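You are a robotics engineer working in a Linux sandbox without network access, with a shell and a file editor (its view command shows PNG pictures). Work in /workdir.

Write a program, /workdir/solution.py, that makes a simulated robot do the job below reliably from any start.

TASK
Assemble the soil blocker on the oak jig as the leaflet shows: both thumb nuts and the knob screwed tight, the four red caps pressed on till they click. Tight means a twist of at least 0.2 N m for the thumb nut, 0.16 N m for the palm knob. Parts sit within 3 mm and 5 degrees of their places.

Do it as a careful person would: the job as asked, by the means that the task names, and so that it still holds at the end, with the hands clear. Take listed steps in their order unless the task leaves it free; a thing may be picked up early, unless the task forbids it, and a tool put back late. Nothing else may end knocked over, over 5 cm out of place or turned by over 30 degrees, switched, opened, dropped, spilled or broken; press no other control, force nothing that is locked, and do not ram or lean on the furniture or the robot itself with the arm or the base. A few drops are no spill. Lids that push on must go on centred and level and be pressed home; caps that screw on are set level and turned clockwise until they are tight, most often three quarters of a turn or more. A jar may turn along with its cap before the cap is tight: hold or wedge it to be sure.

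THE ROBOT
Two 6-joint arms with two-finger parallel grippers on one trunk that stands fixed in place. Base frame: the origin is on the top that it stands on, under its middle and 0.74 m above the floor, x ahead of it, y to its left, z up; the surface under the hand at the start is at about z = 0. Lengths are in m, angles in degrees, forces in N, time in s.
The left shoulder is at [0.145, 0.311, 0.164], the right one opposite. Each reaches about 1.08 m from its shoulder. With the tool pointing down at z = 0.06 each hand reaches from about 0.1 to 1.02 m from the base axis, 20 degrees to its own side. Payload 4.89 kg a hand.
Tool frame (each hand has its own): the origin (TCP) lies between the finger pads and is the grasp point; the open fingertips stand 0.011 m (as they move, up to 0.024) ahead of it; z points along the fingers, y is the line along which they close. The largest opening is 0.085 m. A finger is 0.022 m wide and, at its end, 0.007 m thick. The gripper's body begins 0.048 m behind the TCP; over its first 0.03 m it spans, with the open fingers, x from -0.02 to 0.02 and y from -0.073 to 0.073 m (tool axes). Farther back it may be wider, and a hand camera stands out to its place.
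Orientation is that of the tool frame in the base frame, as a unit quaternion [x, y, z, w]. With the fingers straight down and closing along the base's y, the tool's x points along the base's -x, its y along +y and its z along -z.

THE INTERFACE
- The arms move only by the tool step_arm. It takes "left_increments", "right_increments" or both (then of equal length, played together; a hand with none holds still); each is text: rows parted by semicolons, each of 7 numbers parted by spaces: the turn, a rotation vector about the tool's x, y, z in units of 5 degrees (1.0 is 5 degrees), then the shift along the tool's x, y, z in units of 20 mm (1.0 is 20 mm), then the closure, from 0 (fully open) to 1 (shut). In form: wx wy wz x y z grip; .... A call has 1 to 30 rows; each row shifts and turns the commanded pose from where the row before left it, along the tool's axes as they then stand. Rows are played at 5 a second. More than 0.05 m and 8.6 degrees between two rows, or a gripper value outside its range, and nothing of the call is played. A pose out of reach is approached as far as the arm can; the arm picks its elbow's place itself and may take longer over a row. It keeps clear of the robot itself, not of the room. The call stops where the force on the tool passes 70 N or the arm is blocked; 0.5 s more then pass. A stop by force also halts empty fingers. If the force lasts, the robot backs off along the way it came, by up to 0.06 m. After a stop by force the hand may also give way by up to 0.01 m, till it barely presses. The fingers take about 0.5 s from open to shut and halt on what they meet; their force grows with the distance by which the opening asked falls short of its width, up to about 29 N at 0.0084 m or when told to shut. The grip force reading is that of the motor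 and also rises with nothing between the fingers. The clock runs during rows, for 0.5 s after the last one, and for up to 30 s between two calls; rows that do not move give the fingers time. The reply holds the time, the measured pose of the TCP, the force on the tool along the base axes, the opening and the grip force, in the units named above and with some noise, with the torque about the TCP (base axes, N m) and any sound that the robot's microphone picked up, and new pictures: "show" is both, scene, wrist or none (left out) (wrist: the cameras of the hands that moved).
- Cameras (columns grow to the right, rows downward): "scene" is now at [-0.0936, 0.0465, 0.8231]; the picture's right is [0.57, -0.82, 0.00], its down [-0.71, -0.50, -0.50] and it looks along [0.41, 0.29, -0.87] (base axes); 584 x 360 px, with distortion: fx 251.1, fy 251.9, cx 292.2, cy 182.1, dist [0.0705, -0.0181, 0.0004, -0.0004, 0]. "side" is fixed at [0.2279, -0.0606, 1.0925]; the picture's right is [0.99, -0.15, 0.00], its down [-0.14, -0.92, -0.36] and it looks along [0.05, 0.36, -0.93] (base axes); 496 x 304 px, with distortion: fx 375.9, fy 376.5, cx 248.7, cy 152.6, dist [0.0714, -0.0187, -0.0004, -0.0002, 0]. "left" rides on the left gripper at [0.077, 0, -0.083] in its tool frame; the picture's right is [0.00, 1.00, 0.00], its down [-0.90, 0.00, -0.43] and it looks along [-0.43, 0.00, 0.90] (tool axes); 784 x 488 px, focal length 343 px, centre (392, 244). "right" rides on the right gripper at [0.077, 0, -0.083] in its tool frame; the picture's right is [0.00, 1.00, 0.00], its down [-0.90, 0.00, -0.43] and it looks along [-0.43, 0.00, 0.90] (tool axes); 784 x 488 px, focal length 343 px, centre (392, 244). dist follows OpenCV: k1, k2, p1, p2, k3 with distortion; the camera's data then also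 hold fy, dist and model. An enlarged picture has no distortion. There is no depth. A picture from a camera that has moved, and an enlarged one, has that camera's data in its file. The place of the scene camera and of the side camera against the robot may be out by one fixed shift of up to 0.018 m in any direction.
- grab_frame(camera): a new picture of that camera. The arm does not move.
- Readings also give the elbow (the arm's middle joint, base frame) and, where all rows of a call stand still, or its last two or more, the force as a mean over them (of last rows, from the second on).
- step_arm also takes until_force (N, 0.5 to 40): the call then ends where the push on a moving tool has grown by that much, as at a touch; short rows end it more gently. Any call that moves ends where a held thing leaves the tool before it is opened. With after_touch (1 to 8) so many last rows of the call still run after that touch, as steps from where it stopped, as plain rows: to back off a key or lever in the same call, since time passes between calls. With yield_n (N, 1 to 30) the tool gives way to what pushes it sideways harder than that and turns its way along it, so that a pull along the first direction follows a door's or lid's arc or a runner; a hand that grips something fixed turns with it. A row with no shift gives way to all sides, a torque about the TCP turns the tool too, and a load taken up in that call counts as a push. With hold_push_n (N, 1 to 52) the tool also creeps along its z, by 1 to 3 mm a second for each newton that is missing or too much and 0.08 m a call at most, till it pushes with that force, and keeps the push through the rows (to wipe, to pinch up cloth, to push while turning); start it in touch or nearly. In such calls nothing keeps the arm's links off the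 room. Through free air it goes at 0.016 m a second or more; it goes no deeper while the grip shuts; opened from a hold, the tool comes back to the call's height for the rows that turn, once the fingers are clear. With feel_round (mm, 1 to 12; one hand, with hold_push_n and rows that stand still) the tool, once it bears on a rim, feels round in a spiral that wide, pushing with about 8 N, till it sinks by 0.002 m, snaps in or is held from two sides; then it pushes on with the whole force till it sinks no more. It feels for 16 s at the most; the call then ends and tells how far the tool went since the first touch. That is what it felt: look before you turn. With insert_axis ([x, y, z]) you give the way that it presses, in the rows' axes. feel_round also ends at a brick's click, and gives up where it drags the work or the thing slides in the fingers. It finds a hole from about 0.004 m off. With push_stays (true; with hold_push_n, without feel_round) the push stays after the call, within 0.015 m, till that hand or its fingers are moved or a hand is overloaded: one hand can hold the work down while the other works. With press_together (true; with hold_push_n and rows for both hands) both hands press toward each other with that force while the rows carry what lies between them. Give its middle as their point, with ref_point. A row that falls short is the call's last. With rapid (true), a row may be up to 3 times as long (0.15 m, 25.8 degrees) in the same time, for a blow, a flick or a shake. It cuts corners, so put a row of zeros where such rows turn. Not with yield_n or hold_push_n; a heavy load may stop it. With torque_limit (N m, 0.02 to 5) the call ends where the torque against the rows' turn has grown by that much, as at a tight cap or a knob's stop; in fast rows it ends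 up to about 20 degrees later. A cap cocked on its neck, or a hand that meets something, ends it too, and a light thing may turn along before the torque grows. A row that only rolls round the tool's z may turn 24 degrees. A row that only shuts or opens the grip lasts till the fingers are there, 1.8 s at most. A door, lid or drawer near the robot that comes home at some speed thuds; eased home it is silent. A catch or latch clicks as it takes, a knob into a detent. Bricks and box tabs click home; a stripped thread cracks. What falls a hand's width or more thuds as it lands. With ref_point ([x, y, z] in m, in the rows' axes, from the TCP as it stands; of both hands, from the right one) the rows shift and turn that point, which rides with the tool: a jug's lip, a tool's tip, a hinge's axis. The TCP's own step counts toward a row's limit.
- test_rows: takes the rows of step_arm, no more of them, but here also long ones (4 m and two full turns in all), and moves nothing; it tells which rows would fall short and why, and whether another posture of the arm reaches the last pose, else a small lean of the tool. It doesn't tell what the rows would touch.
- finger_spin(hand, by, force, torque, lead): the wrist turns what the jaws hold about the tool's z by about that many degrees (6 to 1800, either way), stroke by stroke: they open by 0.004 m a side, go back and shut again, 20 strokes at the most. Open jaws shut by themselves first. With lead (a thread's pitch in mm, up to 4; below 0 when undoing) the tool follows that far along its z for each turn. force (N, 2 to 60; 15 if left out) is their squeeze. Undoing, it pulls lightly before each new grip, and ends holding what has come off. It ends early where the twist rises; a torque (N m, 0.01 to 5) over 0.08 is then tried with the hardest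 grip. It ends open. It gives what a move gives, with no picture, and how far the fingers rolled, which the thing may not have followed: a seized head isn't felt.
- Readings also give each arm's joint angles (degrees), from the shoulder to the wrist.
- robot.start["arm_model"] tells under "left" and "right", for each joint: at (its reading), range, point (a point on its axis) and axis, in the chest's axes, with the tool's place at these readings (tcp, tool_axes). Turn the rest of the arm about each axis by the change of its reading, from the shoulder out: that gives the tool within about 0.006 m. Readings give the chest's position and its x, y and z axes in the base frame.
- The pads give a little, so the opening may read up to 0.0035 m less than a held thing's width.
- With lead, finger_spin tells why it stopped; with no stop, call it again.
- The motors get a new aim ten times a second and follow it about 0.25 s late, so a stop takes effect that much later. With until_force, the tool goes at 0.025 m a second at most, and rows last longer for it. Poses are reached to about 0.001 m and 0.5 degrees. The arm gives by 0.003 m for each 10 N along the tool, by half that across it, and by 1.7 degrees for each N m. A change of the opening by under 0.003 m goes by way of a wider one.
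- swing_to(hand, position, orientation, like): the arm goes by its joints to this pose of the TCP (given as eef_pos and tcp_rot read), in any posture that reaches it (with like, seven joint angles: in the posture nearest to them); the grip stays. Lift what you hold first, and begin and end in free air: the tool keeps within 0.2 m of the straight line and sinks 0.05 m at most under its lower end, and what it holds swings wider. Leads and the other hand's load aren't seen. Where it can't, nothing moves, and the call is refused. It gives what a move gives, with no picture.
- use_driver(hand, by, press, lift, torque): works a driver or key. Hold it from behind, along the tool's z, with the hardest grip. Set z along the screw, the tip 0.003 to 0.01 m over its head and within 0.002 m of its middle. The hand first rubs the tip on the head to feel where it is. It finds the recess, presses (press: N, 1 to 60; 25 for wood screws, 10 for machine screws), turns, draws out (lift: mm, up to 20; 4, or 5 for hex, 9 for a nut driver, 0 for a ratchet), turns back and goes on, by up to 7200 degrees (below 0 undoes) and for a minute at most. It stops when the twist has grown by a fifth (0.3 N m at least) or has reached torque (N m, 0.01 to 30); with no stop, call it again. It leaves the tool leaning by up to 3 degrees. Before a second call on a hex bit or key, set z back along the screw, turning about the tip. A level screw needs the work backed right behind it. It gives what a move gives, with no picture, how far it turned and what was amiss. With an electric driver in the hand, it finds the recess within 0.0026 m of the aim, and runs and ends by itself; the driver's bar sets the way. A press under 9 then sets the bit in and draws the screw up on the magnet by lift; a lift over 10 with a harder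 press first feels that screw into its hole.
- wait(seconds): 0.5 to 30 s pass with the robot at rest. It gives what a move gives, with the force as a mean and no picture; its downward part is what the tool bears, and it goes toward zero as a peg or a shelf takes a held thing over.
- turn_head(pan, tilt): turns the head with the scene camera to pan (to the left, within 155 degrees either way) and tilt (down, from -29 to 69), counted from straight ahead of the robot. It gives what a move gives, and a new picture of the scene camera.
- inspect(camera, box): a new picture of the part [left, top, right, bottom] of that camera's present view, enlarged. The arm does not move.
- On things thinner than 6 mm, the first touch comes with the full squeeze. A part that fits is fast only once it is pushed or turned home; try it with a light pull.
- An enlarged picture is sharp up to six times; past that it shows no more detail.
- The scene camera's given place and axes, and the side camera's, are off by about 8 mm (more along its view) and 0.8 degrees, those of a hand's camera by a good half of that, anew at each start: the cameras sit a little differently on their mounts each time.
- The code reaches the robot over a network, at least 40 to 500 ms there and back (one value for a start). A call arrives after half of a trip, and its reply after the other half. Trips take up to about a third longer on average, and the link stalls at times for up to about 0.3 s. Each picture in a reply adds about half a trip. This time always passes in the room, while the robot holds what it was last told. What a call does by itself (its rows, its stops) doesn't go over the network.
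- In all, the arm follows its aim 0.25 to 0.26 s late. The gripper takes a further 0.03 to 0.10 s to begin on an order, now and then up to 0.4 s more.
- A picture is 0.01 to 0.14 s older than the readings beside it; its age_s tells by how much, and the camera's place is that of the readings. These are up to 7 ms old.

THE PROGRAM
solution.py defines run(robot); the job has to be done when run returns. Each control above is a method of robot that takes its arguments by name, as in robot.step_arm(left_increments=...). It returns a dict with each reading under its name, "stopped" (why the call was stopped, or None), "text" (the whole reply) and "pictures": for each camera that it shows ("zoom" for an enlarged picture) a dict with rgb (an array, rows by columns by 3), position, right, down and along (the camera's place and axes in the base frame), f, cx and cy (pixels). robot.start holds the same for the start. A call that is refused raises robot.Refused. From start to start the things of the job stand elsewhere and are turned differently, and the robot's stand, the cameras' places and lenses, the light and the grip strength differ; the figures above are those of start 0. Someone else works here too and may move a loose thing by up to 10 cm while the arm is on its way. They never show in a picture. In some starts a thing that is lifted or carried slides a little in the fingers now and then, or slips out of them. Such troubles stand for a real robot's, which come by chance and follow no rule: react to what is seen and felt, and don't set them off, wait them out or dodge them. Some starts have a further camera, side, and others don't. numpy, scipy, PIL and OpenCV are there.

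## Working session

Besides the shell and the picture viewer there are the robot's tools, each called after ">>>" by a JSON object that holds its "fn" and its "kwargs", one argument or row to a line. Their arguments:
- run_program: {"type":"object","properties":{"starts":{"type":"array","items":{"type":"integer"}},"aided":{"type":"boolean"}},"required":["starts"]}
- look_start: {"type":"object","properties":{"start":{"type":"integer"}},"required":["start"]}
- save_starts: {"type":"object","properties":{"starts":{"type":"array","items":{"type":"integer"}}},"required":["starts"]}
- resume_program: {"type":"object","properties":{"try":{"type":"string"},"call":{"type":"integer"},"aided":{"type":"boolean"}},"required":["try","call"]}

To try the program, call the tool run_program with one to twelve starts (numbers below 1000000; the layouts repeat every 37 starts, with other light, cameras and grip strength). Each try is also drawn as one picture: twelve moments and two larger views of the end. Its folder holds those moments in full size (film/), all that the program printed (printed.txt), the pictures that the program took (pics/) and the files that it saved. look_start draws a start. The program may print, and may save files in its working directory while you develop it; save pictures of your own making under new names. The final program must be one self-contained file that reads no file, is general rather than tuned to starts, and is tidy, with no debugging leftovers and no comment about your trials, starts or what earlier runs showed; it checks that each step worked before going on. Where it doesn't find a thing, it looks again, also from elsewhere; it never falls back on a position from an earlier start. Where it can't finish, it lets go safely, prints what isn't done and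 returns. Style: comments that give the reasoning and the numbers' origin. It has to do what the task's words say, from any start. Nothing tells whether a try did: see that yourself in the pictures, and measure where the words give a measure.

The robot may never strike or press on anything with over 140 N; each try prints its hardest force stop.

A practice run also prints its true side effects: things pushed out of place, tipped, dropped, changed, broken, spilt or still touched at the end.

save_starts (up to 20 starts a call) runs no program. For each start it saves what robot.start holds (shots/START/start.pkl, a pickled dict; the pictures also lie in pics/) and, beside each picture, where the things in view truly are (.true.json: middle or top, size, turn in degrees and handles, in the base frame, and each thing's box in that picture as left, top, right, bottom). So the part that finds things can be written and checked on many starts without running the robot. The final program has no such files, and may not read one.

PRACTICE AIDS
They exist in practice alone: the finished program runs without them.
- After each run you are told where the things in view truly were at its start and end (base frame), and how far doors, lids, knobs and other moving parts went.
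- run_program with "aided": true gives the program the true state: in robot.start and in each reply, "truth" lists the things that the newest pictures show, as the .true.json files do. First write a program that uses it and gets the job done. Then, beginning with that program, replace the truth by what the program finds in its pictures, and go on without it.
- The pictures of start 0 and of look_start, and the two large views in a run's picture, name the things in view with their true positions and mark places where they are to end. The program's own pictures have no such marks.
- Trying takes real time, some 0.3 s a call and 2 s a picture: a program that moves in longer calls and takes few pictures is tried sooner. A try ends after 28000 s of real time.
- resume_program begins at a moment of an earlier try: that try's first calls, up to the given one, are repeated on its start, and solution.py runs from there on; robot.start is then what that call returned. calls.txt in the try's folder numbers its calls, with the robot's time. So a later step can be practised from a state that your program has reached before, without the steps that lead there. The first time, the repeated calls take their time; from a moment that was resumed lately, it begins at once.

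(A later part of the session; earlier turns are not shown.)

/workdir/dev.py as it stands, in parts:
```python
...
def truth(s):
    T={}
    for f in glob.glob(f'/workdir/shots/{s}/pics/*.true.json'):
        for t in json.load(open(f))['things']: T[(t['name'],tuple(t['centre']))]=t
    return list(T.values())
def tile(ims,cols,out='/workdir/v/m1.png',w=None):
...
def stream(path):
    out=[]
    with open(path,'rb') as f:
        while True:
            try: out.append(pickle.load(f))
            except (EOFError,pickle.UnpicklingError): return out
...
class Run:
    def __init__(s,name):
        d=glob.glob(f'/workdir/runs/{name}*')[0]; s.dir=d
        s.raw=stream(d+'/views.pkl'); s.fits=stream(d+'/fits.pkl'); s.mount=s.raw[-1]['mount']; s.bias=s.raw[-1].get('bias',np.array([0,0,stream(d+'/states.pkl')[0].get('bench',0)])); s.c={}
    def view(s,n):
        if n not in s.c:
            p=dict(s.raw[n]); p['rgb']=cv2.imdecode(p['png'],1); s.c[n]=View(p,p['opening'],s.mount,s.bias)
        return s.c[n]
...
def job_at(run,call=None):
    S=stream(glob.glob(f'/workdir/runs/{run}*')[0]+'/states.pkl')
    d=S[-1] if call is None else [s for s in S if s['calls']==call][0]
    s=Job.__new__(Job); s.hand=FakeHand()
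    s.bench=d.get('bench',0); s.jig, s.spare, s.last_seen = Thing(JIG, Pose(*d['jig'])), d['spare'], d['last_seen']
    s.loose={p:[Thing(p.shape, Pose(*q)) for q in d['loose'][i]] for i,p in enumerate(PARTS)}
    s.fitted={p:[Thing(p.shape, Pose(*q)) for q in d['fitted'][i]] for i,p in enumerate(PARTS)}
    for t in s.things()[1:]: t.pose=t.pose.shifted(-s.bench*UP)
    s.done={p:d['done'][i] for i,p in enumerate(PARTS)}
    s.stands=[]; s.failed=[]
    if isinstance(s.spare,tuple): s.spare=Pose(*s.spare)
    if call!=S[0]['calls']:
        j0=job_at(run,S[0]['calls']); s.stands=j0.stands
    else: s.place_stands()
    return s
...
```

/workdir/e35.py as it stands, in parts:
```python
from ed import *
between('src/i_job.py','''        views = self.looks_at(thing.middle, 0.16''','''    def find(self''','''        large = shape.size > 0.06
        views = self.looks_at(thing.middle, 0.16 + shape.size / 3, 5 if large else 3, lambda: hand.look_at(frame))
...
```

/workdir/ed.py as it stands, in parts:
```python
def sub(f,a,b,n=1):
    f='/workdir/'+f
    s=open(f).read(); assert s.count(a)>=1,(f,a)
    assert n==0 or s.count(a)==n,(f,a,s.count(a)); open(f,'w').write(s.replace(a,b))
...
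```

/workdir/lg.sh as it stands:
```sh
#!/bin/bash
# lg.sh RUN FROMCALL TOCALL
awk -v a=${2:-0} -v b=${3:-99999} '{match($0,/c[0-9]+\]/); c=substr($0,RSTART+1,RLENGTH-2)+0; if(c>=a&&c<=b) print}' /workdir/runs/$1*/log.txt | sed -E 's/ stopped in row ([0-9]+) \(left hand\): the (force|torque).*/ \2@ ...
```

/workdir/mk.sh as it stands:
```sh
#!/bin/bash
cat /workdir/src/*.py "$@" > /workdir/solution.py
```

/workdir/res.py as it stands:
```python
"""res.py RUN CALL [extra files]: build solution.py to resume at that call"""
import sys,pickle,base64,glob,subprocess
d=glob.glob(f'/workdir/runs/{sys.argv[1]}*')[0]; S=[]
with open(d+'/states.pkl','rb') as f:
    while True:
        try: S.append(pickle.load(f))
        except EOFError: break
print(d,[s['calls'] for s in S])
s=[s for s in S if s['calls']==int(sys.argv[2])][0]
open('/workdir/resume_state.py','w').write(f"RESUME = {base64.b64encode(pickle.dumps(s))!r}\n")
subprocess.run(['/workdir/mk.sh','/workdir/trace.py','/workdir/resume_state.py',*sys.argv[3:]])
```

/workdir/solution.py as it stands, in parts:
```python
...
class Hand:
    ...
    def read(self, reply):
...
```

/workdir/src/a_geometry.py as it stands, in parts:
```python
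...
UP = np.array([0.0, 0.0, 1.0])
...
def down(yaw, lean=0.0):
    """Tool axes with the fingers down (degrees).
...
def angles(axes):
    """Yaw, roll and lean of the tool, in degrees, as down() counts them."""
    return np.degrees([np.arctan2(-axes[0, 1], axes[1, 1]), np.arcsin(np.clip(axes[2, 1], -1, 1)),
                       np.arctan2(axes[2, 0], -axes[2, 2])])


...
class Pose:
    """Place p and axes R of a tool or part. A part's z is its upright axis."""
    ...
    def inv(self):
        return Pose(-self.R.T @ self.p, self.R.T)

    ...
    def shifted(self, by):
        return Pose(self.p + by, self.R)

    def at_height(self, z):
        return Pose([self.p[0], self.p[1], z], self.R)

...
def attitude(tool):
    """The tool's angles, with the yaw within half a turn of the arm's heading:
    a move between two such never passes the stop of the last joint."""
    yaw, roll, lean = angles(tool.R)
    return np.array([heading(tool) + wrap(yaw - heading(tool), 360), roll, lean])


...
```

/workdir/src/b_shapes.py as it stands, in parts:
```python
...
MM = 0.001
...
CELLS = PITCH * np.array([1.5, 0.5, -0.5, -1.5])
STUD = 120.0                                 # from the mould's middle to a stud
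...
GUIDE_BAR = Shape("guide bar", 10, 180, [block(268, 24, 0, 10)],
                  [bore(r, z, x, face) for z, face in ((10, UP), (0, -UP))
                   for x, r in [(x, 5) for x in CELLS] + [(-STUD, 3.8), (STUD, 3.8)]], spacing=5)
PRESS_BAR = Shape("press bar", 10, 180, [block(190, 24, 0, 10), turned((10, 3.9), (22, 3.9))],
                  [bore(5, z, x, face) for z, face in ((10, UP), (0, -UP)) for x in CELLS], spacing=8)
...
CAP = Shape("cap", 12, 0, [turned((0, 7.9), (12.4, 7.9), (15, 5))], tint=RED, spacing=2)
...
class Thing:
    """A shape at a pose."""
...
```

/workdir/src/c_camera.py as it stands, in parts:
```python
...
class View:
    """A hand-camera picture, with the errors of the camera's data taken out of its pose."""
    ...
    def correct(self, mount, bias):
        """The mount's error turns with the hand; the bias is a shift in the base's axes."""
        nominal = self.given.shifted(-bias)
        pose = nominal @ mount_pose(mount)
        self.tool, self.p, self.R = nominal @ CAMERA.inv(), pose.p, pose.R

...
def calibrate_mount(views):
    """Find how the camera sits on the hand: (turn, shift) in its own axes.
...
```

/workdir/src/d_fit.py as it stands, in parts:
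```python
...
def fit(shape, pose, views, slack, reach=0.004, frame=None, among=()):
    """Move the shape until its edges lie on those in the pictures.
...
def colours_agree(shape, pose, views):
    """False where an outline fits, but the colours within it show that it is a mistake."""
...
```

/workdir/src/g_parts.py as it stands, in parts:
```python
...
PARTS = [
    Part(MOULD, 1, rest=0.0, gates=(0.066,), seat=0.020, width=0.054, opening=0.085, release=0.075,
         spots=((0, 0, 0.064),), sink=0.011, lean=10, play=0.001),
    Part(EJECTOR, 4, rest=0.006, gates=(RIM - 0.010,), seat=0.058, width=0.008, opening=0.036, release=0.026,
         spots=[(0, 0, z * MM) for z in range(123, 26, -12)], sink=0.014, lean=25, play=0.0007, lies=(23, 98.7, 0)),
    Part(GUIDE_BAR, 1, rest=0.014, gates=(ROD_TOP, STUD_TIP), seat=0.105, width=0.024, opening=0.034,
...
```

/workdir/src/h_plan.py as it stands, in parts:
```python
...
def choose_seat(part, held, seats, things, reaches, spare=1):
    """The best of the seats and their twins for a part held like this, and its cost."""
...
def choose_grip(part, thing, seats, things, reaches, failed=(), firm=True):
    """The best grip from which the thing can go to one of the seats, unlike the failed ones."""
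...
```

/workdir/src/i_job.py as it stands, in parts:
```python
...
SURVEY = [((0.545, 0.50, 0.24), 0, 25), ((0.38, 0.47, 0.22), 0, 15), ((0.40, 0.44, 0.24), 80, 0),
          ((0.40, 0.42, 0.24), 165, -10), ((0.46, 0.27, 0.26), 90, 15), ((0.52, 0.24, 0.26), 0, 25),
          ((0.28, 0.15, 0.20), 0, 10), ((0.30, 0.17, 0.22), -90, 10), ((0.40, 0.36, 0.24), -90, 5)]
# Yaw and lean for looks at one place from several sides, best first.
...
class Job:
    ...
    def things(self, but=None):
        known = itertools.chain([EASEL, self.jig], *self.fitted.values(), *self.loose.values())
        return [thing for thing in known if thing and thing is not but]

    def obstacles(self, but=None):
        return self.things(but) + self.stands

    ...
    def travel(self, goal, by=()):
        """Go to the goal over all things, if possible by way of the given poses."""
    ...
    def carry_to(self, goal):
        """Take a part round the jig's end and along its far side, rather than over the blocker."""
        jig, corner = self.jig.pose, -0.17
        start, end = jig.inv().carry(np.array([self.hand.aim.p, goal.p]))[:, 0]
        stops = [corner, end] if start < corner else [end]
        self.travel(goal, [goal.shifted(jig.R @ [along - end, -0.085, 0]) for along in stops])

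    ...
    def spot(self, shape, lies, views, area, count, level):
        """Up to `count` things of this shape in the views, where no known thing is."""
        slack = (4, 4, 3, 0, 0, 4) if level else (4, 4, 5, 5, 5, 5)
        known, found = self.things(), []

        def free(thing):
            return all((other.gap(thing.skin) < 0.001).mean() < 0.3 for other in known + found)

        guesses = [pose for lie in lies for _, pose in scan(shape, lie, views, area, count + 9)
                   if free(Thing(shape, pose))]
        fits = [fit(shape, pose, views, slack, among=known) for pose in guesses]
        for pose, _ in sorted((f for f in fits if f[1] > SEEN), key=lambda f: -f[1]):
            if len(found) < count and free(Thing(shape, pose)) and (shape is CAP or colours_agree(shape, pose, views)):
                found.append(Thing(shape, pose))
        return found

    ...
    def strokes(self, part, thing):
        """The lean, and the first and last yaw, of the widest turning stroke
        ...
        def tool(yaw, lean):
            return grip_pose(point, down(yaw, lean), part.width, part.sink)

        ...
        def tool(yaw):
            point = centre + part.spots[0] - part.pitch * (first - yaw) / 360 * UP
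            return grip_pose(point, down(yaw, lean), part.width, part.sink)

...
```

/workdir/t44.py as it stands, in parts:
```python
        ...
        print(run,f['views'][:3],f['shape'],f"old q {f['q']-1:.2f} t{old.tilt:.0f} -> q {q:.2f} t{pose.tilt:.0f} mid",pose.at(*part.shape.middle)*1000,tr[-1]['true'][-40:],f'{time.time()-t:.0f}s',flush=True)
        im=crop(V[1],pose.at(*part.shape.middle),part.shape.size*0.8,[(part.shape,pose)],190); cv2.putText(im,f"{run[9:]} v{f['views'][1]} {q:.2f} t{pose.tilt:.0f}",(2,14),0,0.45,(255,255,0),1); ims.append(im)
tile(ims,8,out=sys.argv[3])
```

View /workdir/v/m1.png

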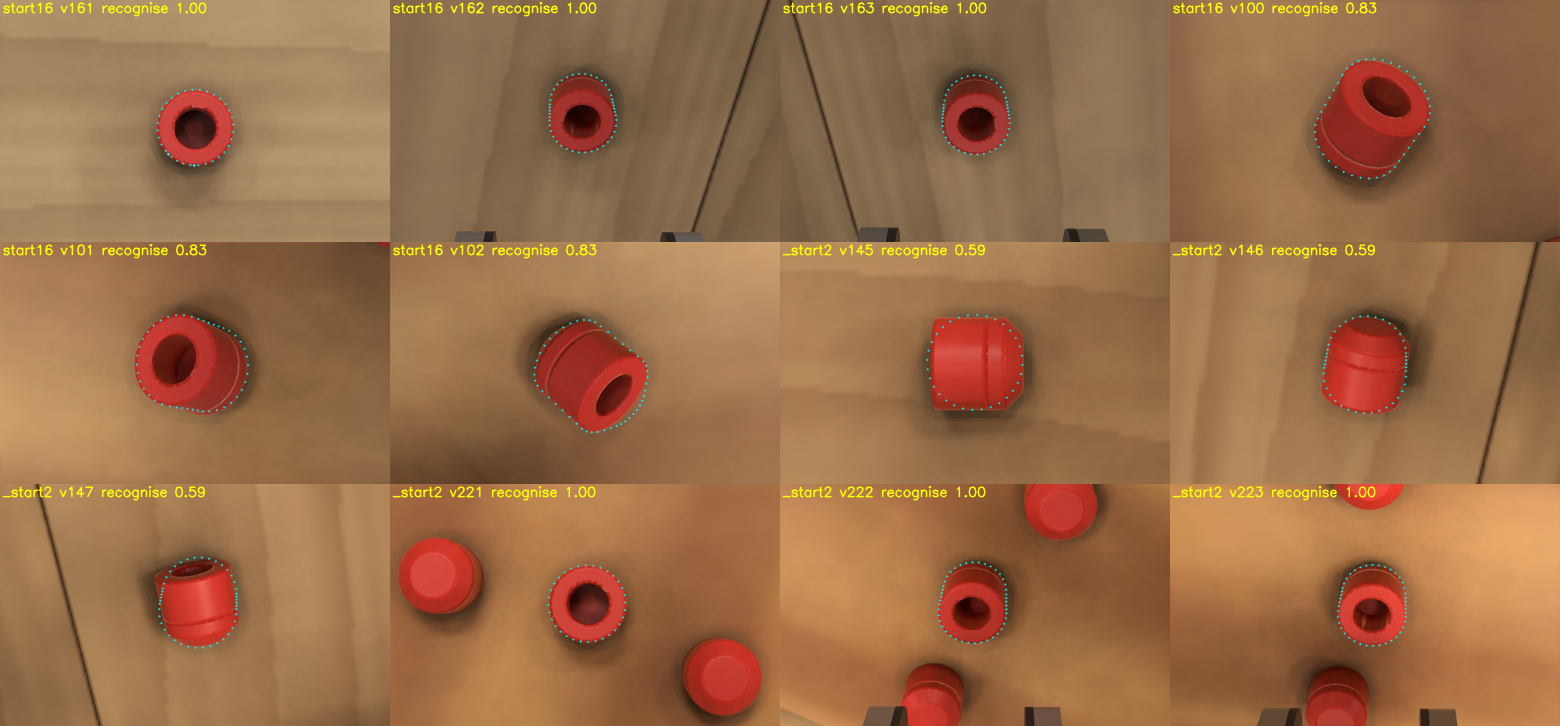

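View /workdir/v/b.png

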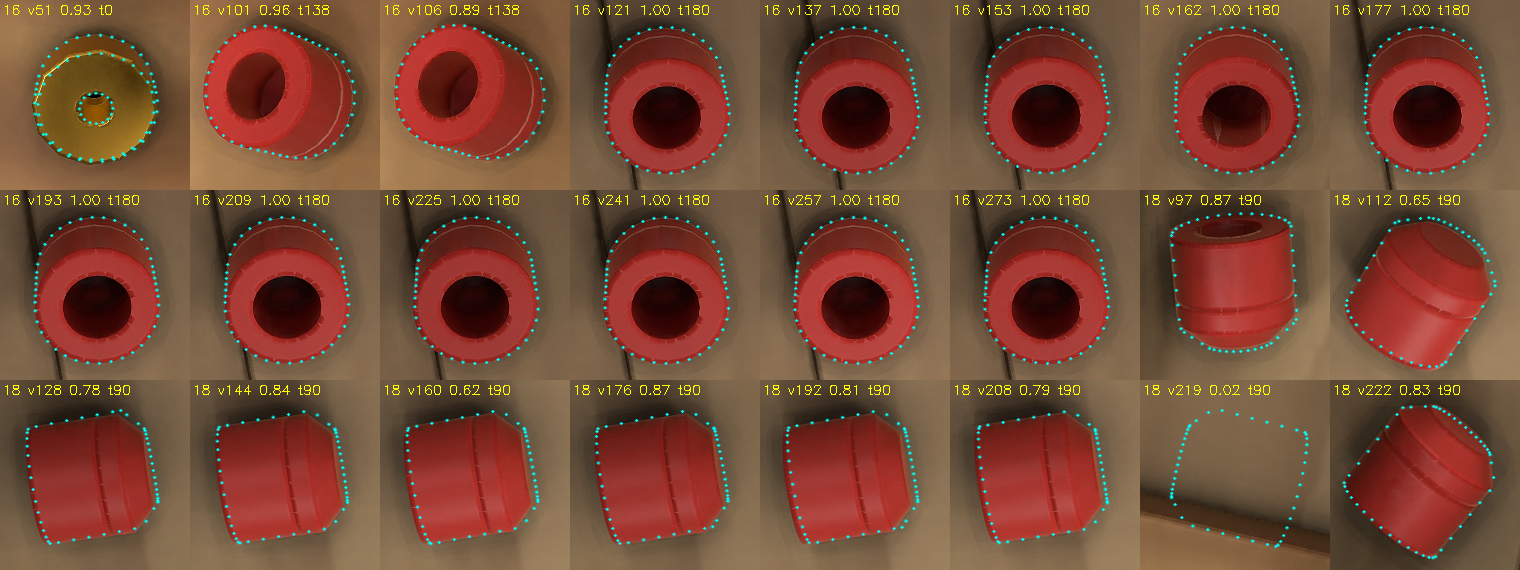

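```bash
cd /workdir; python - <<'E'
from ed import *
sub('src/i_job.py',"and (shape is CAP or colours_agree(shape, pose, views)):","and colours_agree(shape, pose, views):")
E
cat > t45.py <<'E'
from dev import *
for run in sys.argv[1].split(','):
    R=Run(run); S=stream(R.dir+'/states.pkl')[0]; bias=S['bias']; V=[]
    for p in R.raw[:9]:
        p=dict(p); p['rgb']=cv2.imdecode(p['png'],1); V.append(View(p,0.085,np.zeros(6),bias))
    m=calibrate_mount(V)
    for v in V: v.correct(m,bias)
    out=[]
    for i,part in enumerate(PARTS):
        F=[fit(part.shape,Pose(*q).shifted(-bias),V,(4,4,3,0,0,4)) for q in S['loose'][i]]
        out.append(f"{part.shape.name[:5]} z{np.mean([f[0].p[2]-part.rest for f in F])*1000:.1f} q{min(f[1] for f in F):.2f}"+('' if all(colours_agree(part.shape,f[0],V) for f in F) else ' COLOUR'))
        if part.shape is PRESS_BAR and colours_agree(GUIDE_BAR,F[0][0],V): out.append('NOT GREEN')
    print(run,np.degrees(m[:3]),m[3:]*1000,'|',' '.join(out),flush=True)
E
(python t45.py 035_start0,036_start0,038_start0,036_start3,038_start3,036_start1,038_start1,037_start12,036_start5,037_start14 > /tmp/a.txt 2>&1 &  python t45.py 038_start17,036_start4,038_start15,038_start16,038_start18,037_start10,037_start11,037_start13,037_start6,037_start7,037_start9 > /tmp/b.txt 2>&1; wait); cat /tmp/a.txt /tmp/b.txt; sed -i 's/im=crop(V\[1\]/im=crop(V[min(1,len(V)-1)]/; s/f\[.views.\]\[1\]/f["views"][0]/' t44.py; sed -i "s/v{f\[\"views\"\]\[0\]}/v{f['views'][0]}/" t44.py
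```

```text
035_start0 [ 0.4  -0.1  -0.29] [ 3.82 -0.72  2.73] | mould z-0.5 q0.91 eject z-0.8 q0.86 guide z0.1 q0.88 thumb z-0.1 q0.86 sprin z0.4 q0.82 press z-0.5 q0.92 cap z0.0 q0.90 knob z-0.6 q0.83
036_start0 [ 0.44 -0.1  -0.29] [ 3.84 -0.62  2.8 ] | mould z-0.6 q0.91 eject z-0.9 q0.87 guide z0.1 q0.88 thumb z-0.3 q0.85 sprin z0.6 q0.83 press z-0.6 q0.92 cap z-0.0 q0.88 knob z-0.6 q0.85
038_start0 [ 0.44 -0.1  -0.32] [ 3.87 -0.41  2.51] | mould z-0.5 q0.92 eject z-0.6 q0.88 guide z0.3 q0.89 thumb z-0.2 q0.86 sprin z0.8 q0.82 press z-0.4 q0.92 cap z0.2 q0.89 knob z-0.5 q0.86
036_start3 [-0.06 -0.   -0.25] [ 0.79  3.61 -9.43] | mould z-0.1 q0.90 eject z-1.1 q0.81 guide z0.5 q0.89 thumb z0.2 q0.89 sprin z-1.5 q0.83 press z0.1 q0.89 cap z0.0 q0.97 knob z-0.7 q0.91
038_start3 [-0.   -0.07 -0.23] [ 1.28  3.8  -9.39] | mould z-0.4 q0.90 eject z-1.1 q0.82 guide z0.5 q0.90 thumb z0.2 q0.94 sprin z-0.7 q0.84 press z-0.1 q0.89 cap z0.4 q0.97 knob z-0.5 q0.89
036_start1 [-0.4  -0.12 -0.11] [-1.59 -2.98  1.42] | mould z-0.7 q0.91 eject z-0.7 q0.89 guide z-0.1 q0.89 thumb z0.1 q0.93 sprin z0.2 q0.81 press z-0.6 q0.90 cap z-0.1 q0.96 knob z-0.7 q0.83
038_start1 [ 0.46  0.37 -0.03] [ 1.75 -2.82  3.01] | mould z-0.5 q0.91 eject z-0.6 q0.88 guide z0.4 q0.84 thumb z0.3 q0.87 sprin z-0.4 q0.81 press z-0.4 q0.90 cap z0.3 q0.88 knob z-0.3 q0.86
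037_start12 [0.07 0.12 0.2 ] [ 3.11 -0.48  4.97] | mould z-0.7 q0.89 eject z-0.8 q0.89 guide z-0.1 q0.84 thumb z0.5 q0.87 sprin z0.8 q0.81 press z-0.4 q0.92 cap z0.2 q0.94 knob z0.1 q0.86
036_start5 [-0.45 -0.18  0.09] [ 1.59 -4.46 -0.61] | mould z-0.7 q0.91 eject z-0.9 q0.90 guide z-0.1 q0.90 thumb z0.2 q0.89 sprin z0.2 q0.82 press z-0.4 q0.88 cap z0.2 q0.94 knob z-0.5 q0.90
037_start14 [-0.65  0.08 -0.21] [-0.33  4.02 11.17] | mould z-0.6 q0.88 eject z-1.1 q0.89 guide z0.4 q0.93 thumb z1.5 q0.87 sprin z0.4 q0.81 press z0.0 q0.92 cap z0.5 q0.94 knob z-0.7 q0.87
038_start17 [-0.24  0.05  0.05] [ -1.35   0.16 -11.44] | mould z-0.3 q0.88 eject z-0.6 q0.79 guide z0.5 q0.81 thumb z0.1 q0.86 sprin z-0.2 q0.80 press z-0.1 q0.87 cap z0.5 q0.84 knob z-0.4 q0.89
036_start4 [ 0.1  -0.37  0.18] [ 0.92  0.7  -8.71] | mould z-0.4 q0.90 eject z-0.9 q0.84 guide z-0.1 q0.89 thumb z-0.0 q0.93 sprin z-0.6 q0.87 press z-0.2 q0.93 cap z-0.2 q0.97 knob z-0.6 q0.84
038_start15 [ 0.46  0.37 -0.03] [ 1.75 -2.82  3.01] | mould z-0.5 q0.91 eject z-0.6 q0.88 guide z0.4 q0.84 thumb z0.3 q0.87 sprin z-0.4 q0.81 press z-0.4 q0.90 cap z0.3 q0.88 knob z-0.3 q0.86
038_start16 [ 0.22  0.33 -0.31] [-4.14 -0.17  6.62] | mould z-0.4 q0.91 eject z-0.5 q0.88 guide z-0.2 q0.95 thumb z-0.4 q0.92 sprin z-1.6 q0.87 press z-0.2 q0.91 cap z0.0 q1.00 knob z-0.8 q0.89
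038_start18 [ 0.08  0.13 -0.08] [-0.68 -2.52 -3.23] | mould z-0.7 q0.92 eject z-0.9 q0.88 guide z0.0 q0.89 thumb z0.6 q0.87 sprin z0.1 q0.78 press z-0.3 q0.91 cap z-0.0 q0.99 knob z0.1 q0.84
numpy/_core/fromnumeric.py:3860: RuntimeWarning: Mean of empty slice.
  return _methods._mean(a, axis=axis, dtype=dtype,
numpy/_core/_methods.py:144: RuntimeWarning: invalid value encountered in scalar divide
  ret = ret.dtype.type(ret / rcount)
Traceback (most recent call last):
  File "/workdir/t45.py", line 11, in <module>
    out.append(f"{part.shape.name[:5]} z{np.mean([f[0].p[2]-part.rest for f in F])*1000:.1f} q{min(f[1] for f in F):.2f}"+('' if all(colours_agree(part.shape,f[0],V) for f in F) else ' COLOUR'))
                                                                                               ~~~^^^^^^^^^^^^^^^^^
ValueError: min() iterable argument is empty
```

```bash
cd /workdir; (python t44.py 038_start1 "guide bar","press bar" v/a.png > /tmp/a.txt 2>&1 &  python t44.py 038_start3,038_start17 "guide bar","press bar" v/b.png > /tmp/b.txt 2>&1; wait); cat /tmp/a.txt /tmp/b.txt | cut -c1-200
```

```text
Traceback (most recent call last):
  File "/workdir/t44.py", line 20, in <module>
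    tile(ims,8,out=sys.argv[3])
    ~~~~^^^^^^^^^^^^^^^^^^^^^^^
  File "/workdir/dev.py", line 14, in tile
    H=max(i.shape[0] for i in ims);W=max(i.shape[1] for i in ims)
ValueError: max() iterable argument is empty
038_start3 [65, 66, 67] guide bar old q 0.69 t0 -> q 0.00 t0 mid [434.41 423.22  18.57] true [375. 473.  15.] foot 0 y-75.0 t5 8s
038_start3 [82, 83, 84] guide bar old q 0.58 t1 -> q 0.00 t1 mid [515.3  477.74   4.59] true [375. 473.  15.] foot 0 y-75.0 t5 4s
038_start3 [100, 101, 102] guide bar old q 0.67 t0 -> q 0.00 t0 mid [516.15 475.21   3.95] true [375. 473.  15.] foot 0 y-75.0 t5 4s
038_start3 [118, 119, 120] guide bar old q 0.67 t0 -> q 0.00 t0 mid [516.68 475.49   3.88] true [375. 473.  15.] foot 0 y-75.0 t5 4s
038_start17 [54, 55, 56] guide bar old q 0.82 t2 -> q 0.82 t2 mid [320.45 529.26  16.97] true [320. 529.  19.] foot 12 y-90.0 t7 7s
038_start17 [63, 64, 65] guide bar old q 0.80 t1 -> q 0.80 t1 mid [320.24 529.12  17.37] true [320. 529.  19.] foot 12 y-90.0 t7 7s
038_start17 [72, 73, 74] guide bar old q 0.77 t1 -> q 0.78 t1 mid [320.22 529.5   16.31] true [320. 529.  19.] foot 12 y-90.0 t7 6s
```

```bash
cd /workdir; sed -i "s#glob.glob(f'/workdir/runs/{name}\*')\[0\]#f'/workdir/runs/{name}'#; s#glob.glob(f'/workdir/runs/{run}\*')\[0\]#f'/workdir/runs/{run}'#" dev.py; sed -i 's#runs/$1\*/log#runs/$1/log#' lg.sh; sed -i "s#glob.glob(f'/workdir/runs/{sys.argv\[1\]}\*')\[0\]#f'/workdir/runs/{sys.argv[1]}'#" res.py; for d in runs/03[5-9]_* runs/04*; do grep -m1 -- "-> bench" $d/log.txt | grep -v "mould:1 ejector:4 guide bar:1 thumb nut:2 spring:4 press bar:1 cap:4 knob:1" | sed "s#^#$d #"; done; python t44.py 038_start1 "guide bar","press bar" v/a.png | cut -c1-200
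```

```text
runs/037_start10 [    35 c19]   -> bench 1.1 jig [262.2 470.    1.1] y90.0 t0.0 mould:1 ejector:4 guide bar:1 thumb nut:2 spring:4 press bar:1 cap:4 knob:0
038_start1 [84, 85, 86] guide bar old q 0.57 t0 -> q 0.77 t0 mid [522.86 572.44   4.64] true [522. 573.   5.] foot 0 y130.0 t0 5s
038_start1 [102, 103, 104] guide bar old q 0.60 t0 -> q 0.82 t0 mid [522.2  572.92   4.68] true [522. 573.   5.] foot 0 y131.0 t0 5s
038_start1 [120, 121, 122] guide bar old q 0.58 t0 -> q 0.79 t0 mid [521.52 572.14   4.88] true [521. 573.   5.] foot 0 y130.0 t0 5s
038_start1 [138, 139, 140] guide bar old q 0.58 t0 -> q 0.79 t0 mid [521.52 572.55   4.69] true [521. 573.   5.] foot 0 y130.0 t0 5s
```

```bash
cd /workdir; python - <<'E'
from dev import *
for s in range(20):
    T=[t for t in truth(s) if 'knob' in t['name']]
    ks=[]
    for d in glob.glob(f'runs/03[5-8]_start{s}'):
        S=stream(d+'/states.pkl'); ks=[(q[0]*1000).round() for q in S[0]['loose'][-1]] if S else ks
    print(s,[t['centre'] for t in T],ks)
R=Run('037_start10')
tile([R.view(n).rgb for n in range(9)],3,w=520)
E
```

```text
0 [] [array([147.,  53.,  -0.])]
1 [] [array([276., -18.,  -0.])]
2 [] [array([240., -35.,  -0.])]
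3 [] [array([253.,  52.,   1.])]
4 [] [array([279., -21.,   0.])]
5 [] [array([295.,  31.,   1.])]
6 [] [array([204.,  -3.,   1.])]
7 [] [array([153., -10.,  -1.])]
8 [] [array([131.,  -6.,  -1.])]
9 [] [array([262.,   4.,   0.])]
10 [] []
11 [] [array([243., -48.,  -0.])]
12 [] [array([147., 118.,   2.])]
13 [] [array([138.,  99.,  -0.])]
14 [] [array([268.,  21.,   0.])]
15 [] [array([245.,   1.,   0.])]
16 [] [array([292.,  91.,   0.])]
17 [] [array([284.,  26.,   1.])]
18 [[0.137, 0.101, 0.023]] [array([136., 100.,   1.])]
19 [] []
```

View /workdir/v/m1.png

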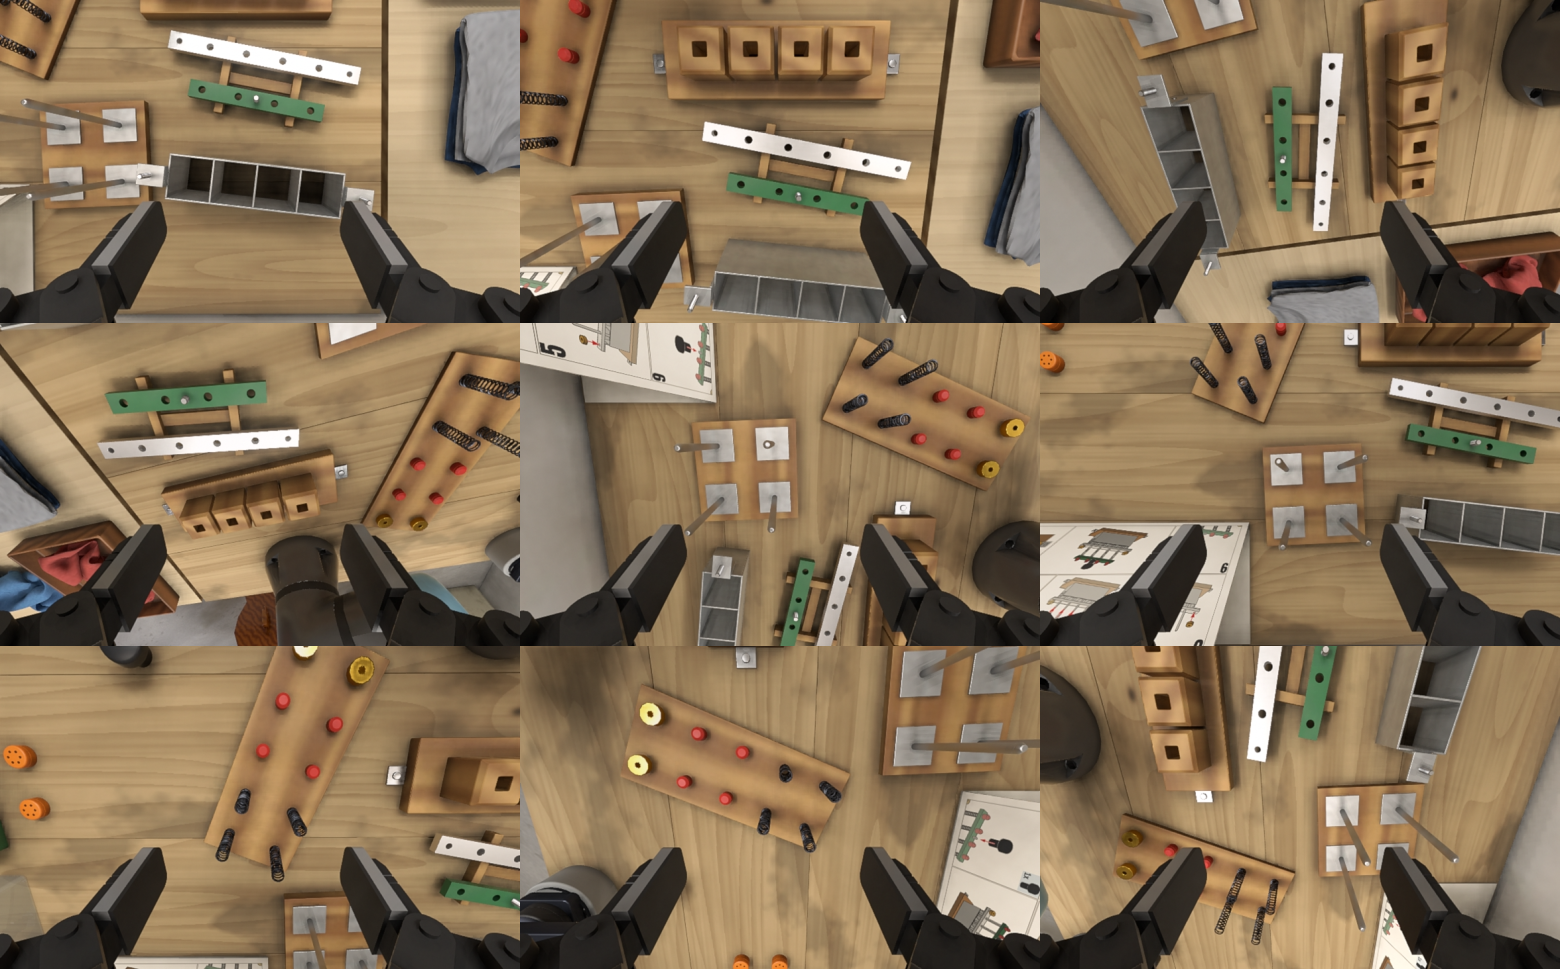

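```bash
cd /workdir; python - <<'E'
from ed import *
sub('src/i_job.py','''          ((0.28, 0.15, 0.20), 0, 10), ((0.30, 0.17, 0.22), -90, 10), ((0.40, 0.36, 0.24), -90, 5)]''','''          ((0.28, 0.15, 0.21), 0, 18), ((0.27, 0.05, 0.23), -40, 30), ((0.30, 0.17, 0.22), -90, 10),
          ((0.40, 0.36, 0.24), -90, 5)]''')
sub('t40.py','range(9)','range(len(SURVEY) if int(run[:3])>42 else 9)')
E
cat > t46.py <<'E'
from dev import *
class H(FakeHand):
    load=None; width=0.03
    def can_follow(s,p): return True
    def follow(s,p): s.aim=p[-1]; s.n=len(p); s.y=[round(attitude(q)[0]) for q in (p[0],p[-1])]
for run in sys.argv[1].split(','):
    S=stream(f'runs/{run}/states.pkl'); j=job_at(run,S[0]['calls']); h=j.hand=H(); h.aim=Pose([0.4,0.36,0.24],down(-90,5)); out=[]
    for part in PARTS:
        for k in range(part.count):
            if not j.loose[part]: continue
            x={4:CELLS,2:[STUD,-STUD],1:[0]}[part.count][k]; seat=j.jig.pose@Pose([x*MM,0,part.seat]); t=j.loose[part][0]
            g=choose_grip(part,t,[seat],j.obstacles(),h.reaches); assert g,(run,part.shape.name)
            h.load=None; h.width=g.opening; j.travel(g.tool.shifted(0.035*UP)); n1=h.n
            j.loose[part].remove(t); h.load=Thing(part.shape,g.held); h.width=part.width
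            twin,_=choose_seat(part,g.held,[seat],j.things(),h.reaches); j.carry_to(twin.at_height(part.gates[0]+0.024)@g.held.inv())
            j.fitted[part].append(Thing(part.shape,twin))
            a=angles(g.tool.R); out.append(f"{part.shape.name[:2]}{a.round().astype(int).tolist()}>{h.y[1]}"+(f"s{g.kind[-1]*1000:.0f}o{g.opening*1000:.0f}" if (g.kind[-1],g.opening)!=(part.sink,part.opening) else '')+(f"r{g.kind[0]}" if g.kind[0] else ''))
            if part.thread: out.append(str([int(v) for v in j.strokes(part,j.fitted[part][-1])]))
    print(run[9:],' '.join(out).replace(', ',','),flush=True)
E
(python t46.py 036_start0,036_start1,036_start2,036_start3,036_start4,036_start5,037_start6,037_start7,035_start8,037_start9 > /tmp/a.txt 2>&1 &  python t46.py 037_start10,037_start11,037_start12,037_start13,037_start14,038_start15,038_start16,038_start17,038_start18 > /tmp/b.txt 2>&1; wait); cat /tmp/a.txt /tmp/b.txt
```

```text
Still running in the background as job /tmp/bash_jobs.1000/52e86505e557 (pid 9122).
```

```bash
cd /workdir; cat /tmp/a.txt /tmp/b.txt
```

```text
0 mo[-89,0,10]>-90 ej[-10,0,30]>0 ej[-10,0,25]>0 ej[80,0,25]>0 ej[80,0,25]>0 gu[95,3,0]>90 th[0,0,45]>0 [80,24,-30] th[0,0,45]>0 [80,30,-90] sp[0,0,30]>10 sp[0,0,25]>0 sp[0,0,25]>0 sp[0,0,25]>-20 pr[-85,0,10]>-90 ca[0,0,25]>-10 ca[0,0,30]>-30 ca[0,0,30]>40 ca[0,0,25]>0 kn[0,0,25]>0 [25,36,-90]
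1 mo[-95,0,10]>-90 ej[5,0,30]>0 ej[5,0,25]>0 ej[6,0,25]>0 ej[6,0,25]>0 gu[92,0,0]>90 th[0,0,45]>0 [80,24,-30] th[0,0,45]>0 [80,30,-90] sp[0,0,30]>10 sp[0,0,25]>0 sp[0,0,25]>0 sp[0,0,25]>-20 pr[-88,0,10]>-90 ca[0,0,25]>-10 ca[0,0,30]>-30 ca[0,0,30]>40 ca[0,0,25]>0 kn[0,0,25]>0 [25,39,-90]
2 mo[-95,0,10]>-90 ej[0,0,30]>0 ej[0,0,25]>0 ej[0,0,15]>0 ej[0,0,15]>0 gu[84,0,0]>90 th[0,0,45]>0 [80,24,-30] th[0,0,45]>0 [80,30,-90] sp[0,0,30]>10 sp[0,0,25]>0 sp[0,0,25]>0 sp[0,0,25]>-20 pr[-96,0,10]>-90 ca[0,0,25]>-10 ca[0,0,25]>-30 ca[0,0,35]>40 ca[0,0,25]>0 kn[0,0,25]>0 [25,36,-90]
3 mo[-106,0,10]>-90 ej[-4,0,30]>0 ej[-4,0,25]>0 ej[-4,0,25]>0 ej[-4,0,25]>0 gu[92,0,0]>90 th[0,0,45]>0 [80,24,-30] th[0,0,45]>0 [90,9,-90] sp[0,0,30]>10 sp[0,0,25]>0 sp[0,0,25]>0 sp[0,0,25]>-20 pr[-88,0,10]>-90 ca[0,0,25]>-10 ca[0,0,30]>-30 ca[0,0,30]>40 ca[0,0,25]>0 kn[0,0,25]>0 [25,36,-90]
4 mo[-91,0,10]>-90 ej[1,0,30]>0 ej[-90,0,25]>0 ej[0,0,25]>0 ej[1,0,15]>0 gu[99,0,0]>90 th[0,0,45]>0 [80,24,-30] th[0,0,45]>0 [80,30,-90] sp[0,0,30]>10 sp[0,0,25]>0 sp[0,0,25]>0 sp[0,0,25]>-20 pr[-81,0,10]>-90 ca[0,0,25]>-10 ca[0,0,30]>-30 ca[0,0,35]>40 ca[0,0,25]>0 kn[0,0,25]>0 [25,36,-90]
5 mo[-94,0,10]>-90 ej[-1,0,30]>0 ej[89,0,25]>0 ej[-1,0,25]>0 ej[-1,0,15]>0 gu[83,0,0]>90 th[0,0,45]>0 [80,24,-30] th[0,0,45]>0 [80,30,-90] sp[0,0,30]>10 sp[0,0,25]>0 sp[0,0,25]>0 sp[0,0,25]>-20 pr[-96,0,10]>-90 ca[0,0,25]>-10 ca[0,0,30]>-30 ca[0,0,30]>40 ca[0,0,25]>0 kn[0,0,25]>0 [25,36,-90]
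6 mo[-86,0,10]>-90 ej[6,0,30]>0 ej[6,0,25]>0 ej[6,0,15]>0 ej[-84,0,25]>0 gu[95,0,0]>90 th[0,0,45]>0 [80,24,-30] th[0,0,45]>0 [80,30,-90] sp[0,0,30]>10 sp[0,0,25]>0 sp[0,0,25]>0 sp[0,0,25]>-20 pr[-85,0,10]>-90 ca[0,0,25]>-10 ca[0,0,30]>-30 ca[0,0,30]>40 ca[0,0,25]>0 kn[0,0,25]>0 [25,36,-90]
7 mo[-106,0,10]>-90 ej[-3,0,30]>0 ej[-3,0,25]>0 ej[-3,0,25]>0 ej[-3,0,25]>0 gu[90,0,0]>90 th[0,0,45]>0 [80,24,-30] th[0,0,45]>0 [80,30,-90] sp[0,0,30]>10 sp[0,0,25]>0 sp[0,0,25]>0 sp[0,0,25]>-20 pr[-90,0,10]>-90 ca[0,0,25]>-10 ca[0,0,30]>-30 ca[0,0,30]>40 ca[0,0,25]>0 kn[0,0,25]>0 [25,36,-90]
10 mo[-97,0,10]>-90 ej[3,0,30]>0 ej[3,0,25]>0 ej[3,0,25]>0 ej[3,0,25]>0 gu[79,0,0]>90 th[0,0,45]>0 [80,24,-30] th[0,0,45]>0 [80,30,-90] sp[0,0,30]>10 sp[0,0,25]>0 sp[0,0,25]>0 sp[0,0,25]>-20 pr[-101,0,10]>-90 ca[0,0,25]>-10 ca[0,0,30]>-30 ca[0,0,30]>40 ca[0,0,25]>0
11 mo[-80,0,10]>-90 ej[-4,0,30]>0 ej[-4,0,25]>0 ej[-4,0,25]>0 ej[-4,0,25]>0 gu[95,0,0]>90 th[0,0,45]>0 [80,24,-30] th[0,0,45]>0 [80,30,-90] sp[0,0,25]>0 sp[0,0,25]>0 sp[0,0,25]>0 sp[0,0,25]>-20 pr[-85,0,10]>-90 ca[0,0,25]>-10 ca[0,0,30]>-30 ca[0,0,30]>40 ca[0,0,25]>0 kn[0,0,25]>0 [25,36,-90]
12 mo[-98,0,10]>-90 ej[-3,0,30]>0 ej[-3,0,25]>0 ej[-3,0,15]>0 ej[-3,0,15]>0 gu[92,0,0]>90 th[0,0,45]>0 [80,24,-30] th[0,0,45]>0 [80,30,-90] sp[-30,0,25]>0 sp[30,0,25]>0 sp[0,0,25]>0 sp[0,0,25]>-20 pr[-88,0,10]>-90 ca[0,0,25]>-10 ca[0,0,30]>-30 ca[0,0,30]>40 ca[0,0,25]>0 kn[0,0,25]>0 [25,39,-90]
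13 mo[-88,0,10]>-90 ej[-2,0,30]>0 ej[-2,0,25]>0 ej[-2,0,25]>0 ej[-2,0,25]>0 gu[84,0,0]>90 th[0,0,45]>0 [80,24,-30] th[0,0,45]>0 [80,30,-90] sp[0,0,30]>10 sp[0,0,25]>0 sp[0,0,25]>0 sp[0,0,25]>-20 pr[-96,0,10]>-90 ca[0,0,25]>-10 ca[0,0,30]>-30 ca[0,0,30]>40 ca[0,0,25]>0 kn[0,0,25]>0 [25,36,-90]
14 mo[-75,0,10]>-90 ej[-1,0,30]>0 ej[-1,0,25]>0 ej[89,0,25]>0 ej[89,0,25]>0 gu[86,6,0]>90 th[0,0,45]>0 [80,24,-30] th[0,0,45]>0 [80,30,-90] sp[0,0,30]>10 sp[0,0,25]>0 sp[0,0,25]>0 sp[0,0,25]>-20 pr[-94,0,10]>-90 ca[0,0,25]>-10 ca[0,0,30]>-30 ca[0,0,30]>40 ca[0,0,25]>0 kn[0,0,25]>0 [25,36,-90]
15 mo[-90,0,10]>-90 ej[-6,0,30]>0 ej[84,0,25]>0 ej[-6,0,25]>0 ej[-6,0,25]>0 gu[92,0,0]>90 th[0,0,45]>0 [80,24,-30] th[0,0,45]>0 [90,9,-66] sp[0,0,30]>10 sp[0,0,25]>0 sp[0,0,25]>0 sp[0,0,25]>-20 pr[-88,0,10]>-90 ca[0,0,25]>-10 ca[0,0,25]>-30 ca[0,0,30]>40 ca[0,0,25]>0 kn[0,0,25]>0 [25,36,-90]
16 mo[-74,0,10]>-90 ej[2,0,30]>0 ej[2,0,25]>0 ej[2,0,15]>0 ej[92,0,25]>0 gu[88,0,0]>90 th[0,0,45]>0 [80,24,-30] th[0,0,45]>0 [80,30,-90] sp[0,0,30]>10 sp[0,0,25]>0 sp[0,0,25]>0 sp[0,0,25]>-20 pr[-92,0,10]>-90 ca[0,0,25]>-10 ca[0,0,30]>-30 ca[0,0,30]>40 ca[0,0,25]>0 kn[0,0,25]>0 [25,36,-90]
17 mo[-99,0,10]>-90 ej[-4,0,30]>0 ej[86,0,25]>0 ej[-4,0,25]>0 ej[-4,0,15]>0 gu[91,6,0]>90 th[0,0,45]>0 [80,24,-30] th[0,0,45]>0 [90,9,-90] sp[0,0,30]>10 sp[0,0,25]>0 sp[0,0,25]>0 sp[0,0,25]>-20 pr[-89,0,10]>-90 ca[0,0,25]>-10 ca[0,0,30]>-30 ca[0,0,35]>40 ca[0,0,25]>0 kn[0,0,25]>0 [25,36,-90]
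```

```bash
cd /workdir; kill -- -$(cat /tmp/bash_jobs.1000/52e86505e557/pid) 2>/dev/null; rm -rf src_043; cp -r src src_043; ./mk.sh trace.py; python -c "
import ast;ast.parse(open('solution.py').read())"; python - <<'E'
# names used but never defined
import ast,builtins,glob
s=''.join(open(f).read() for f in sorted(glob.glob('/workdir/src/*.py'))); t=ast.parse(s)
d=set(dir(builtins))
for n in ast.walk(t):
    if isinstance(n,(ast.FunctionDef,ast.ClassDef)): d.add(n.name)
    if isinstance(n,ast.arg): d.add(n.arg)
    if isinstance(n,ast.Name) and isinstance(n.ctx,ast.Store): d.add(n.id)
    if isinstance(n,ast.alias): d.add((n.asname or n.name).split('.')[0])
    if isinstance(n,ast.ExceptHandler) and n.name: d.add(n.name)
print({n.id for n in ast.walk(t) if isinstance(n,ast.Name) and n.id not in d})
E
grep -n "bench" trace.py harness.py
```

```text
set()
```

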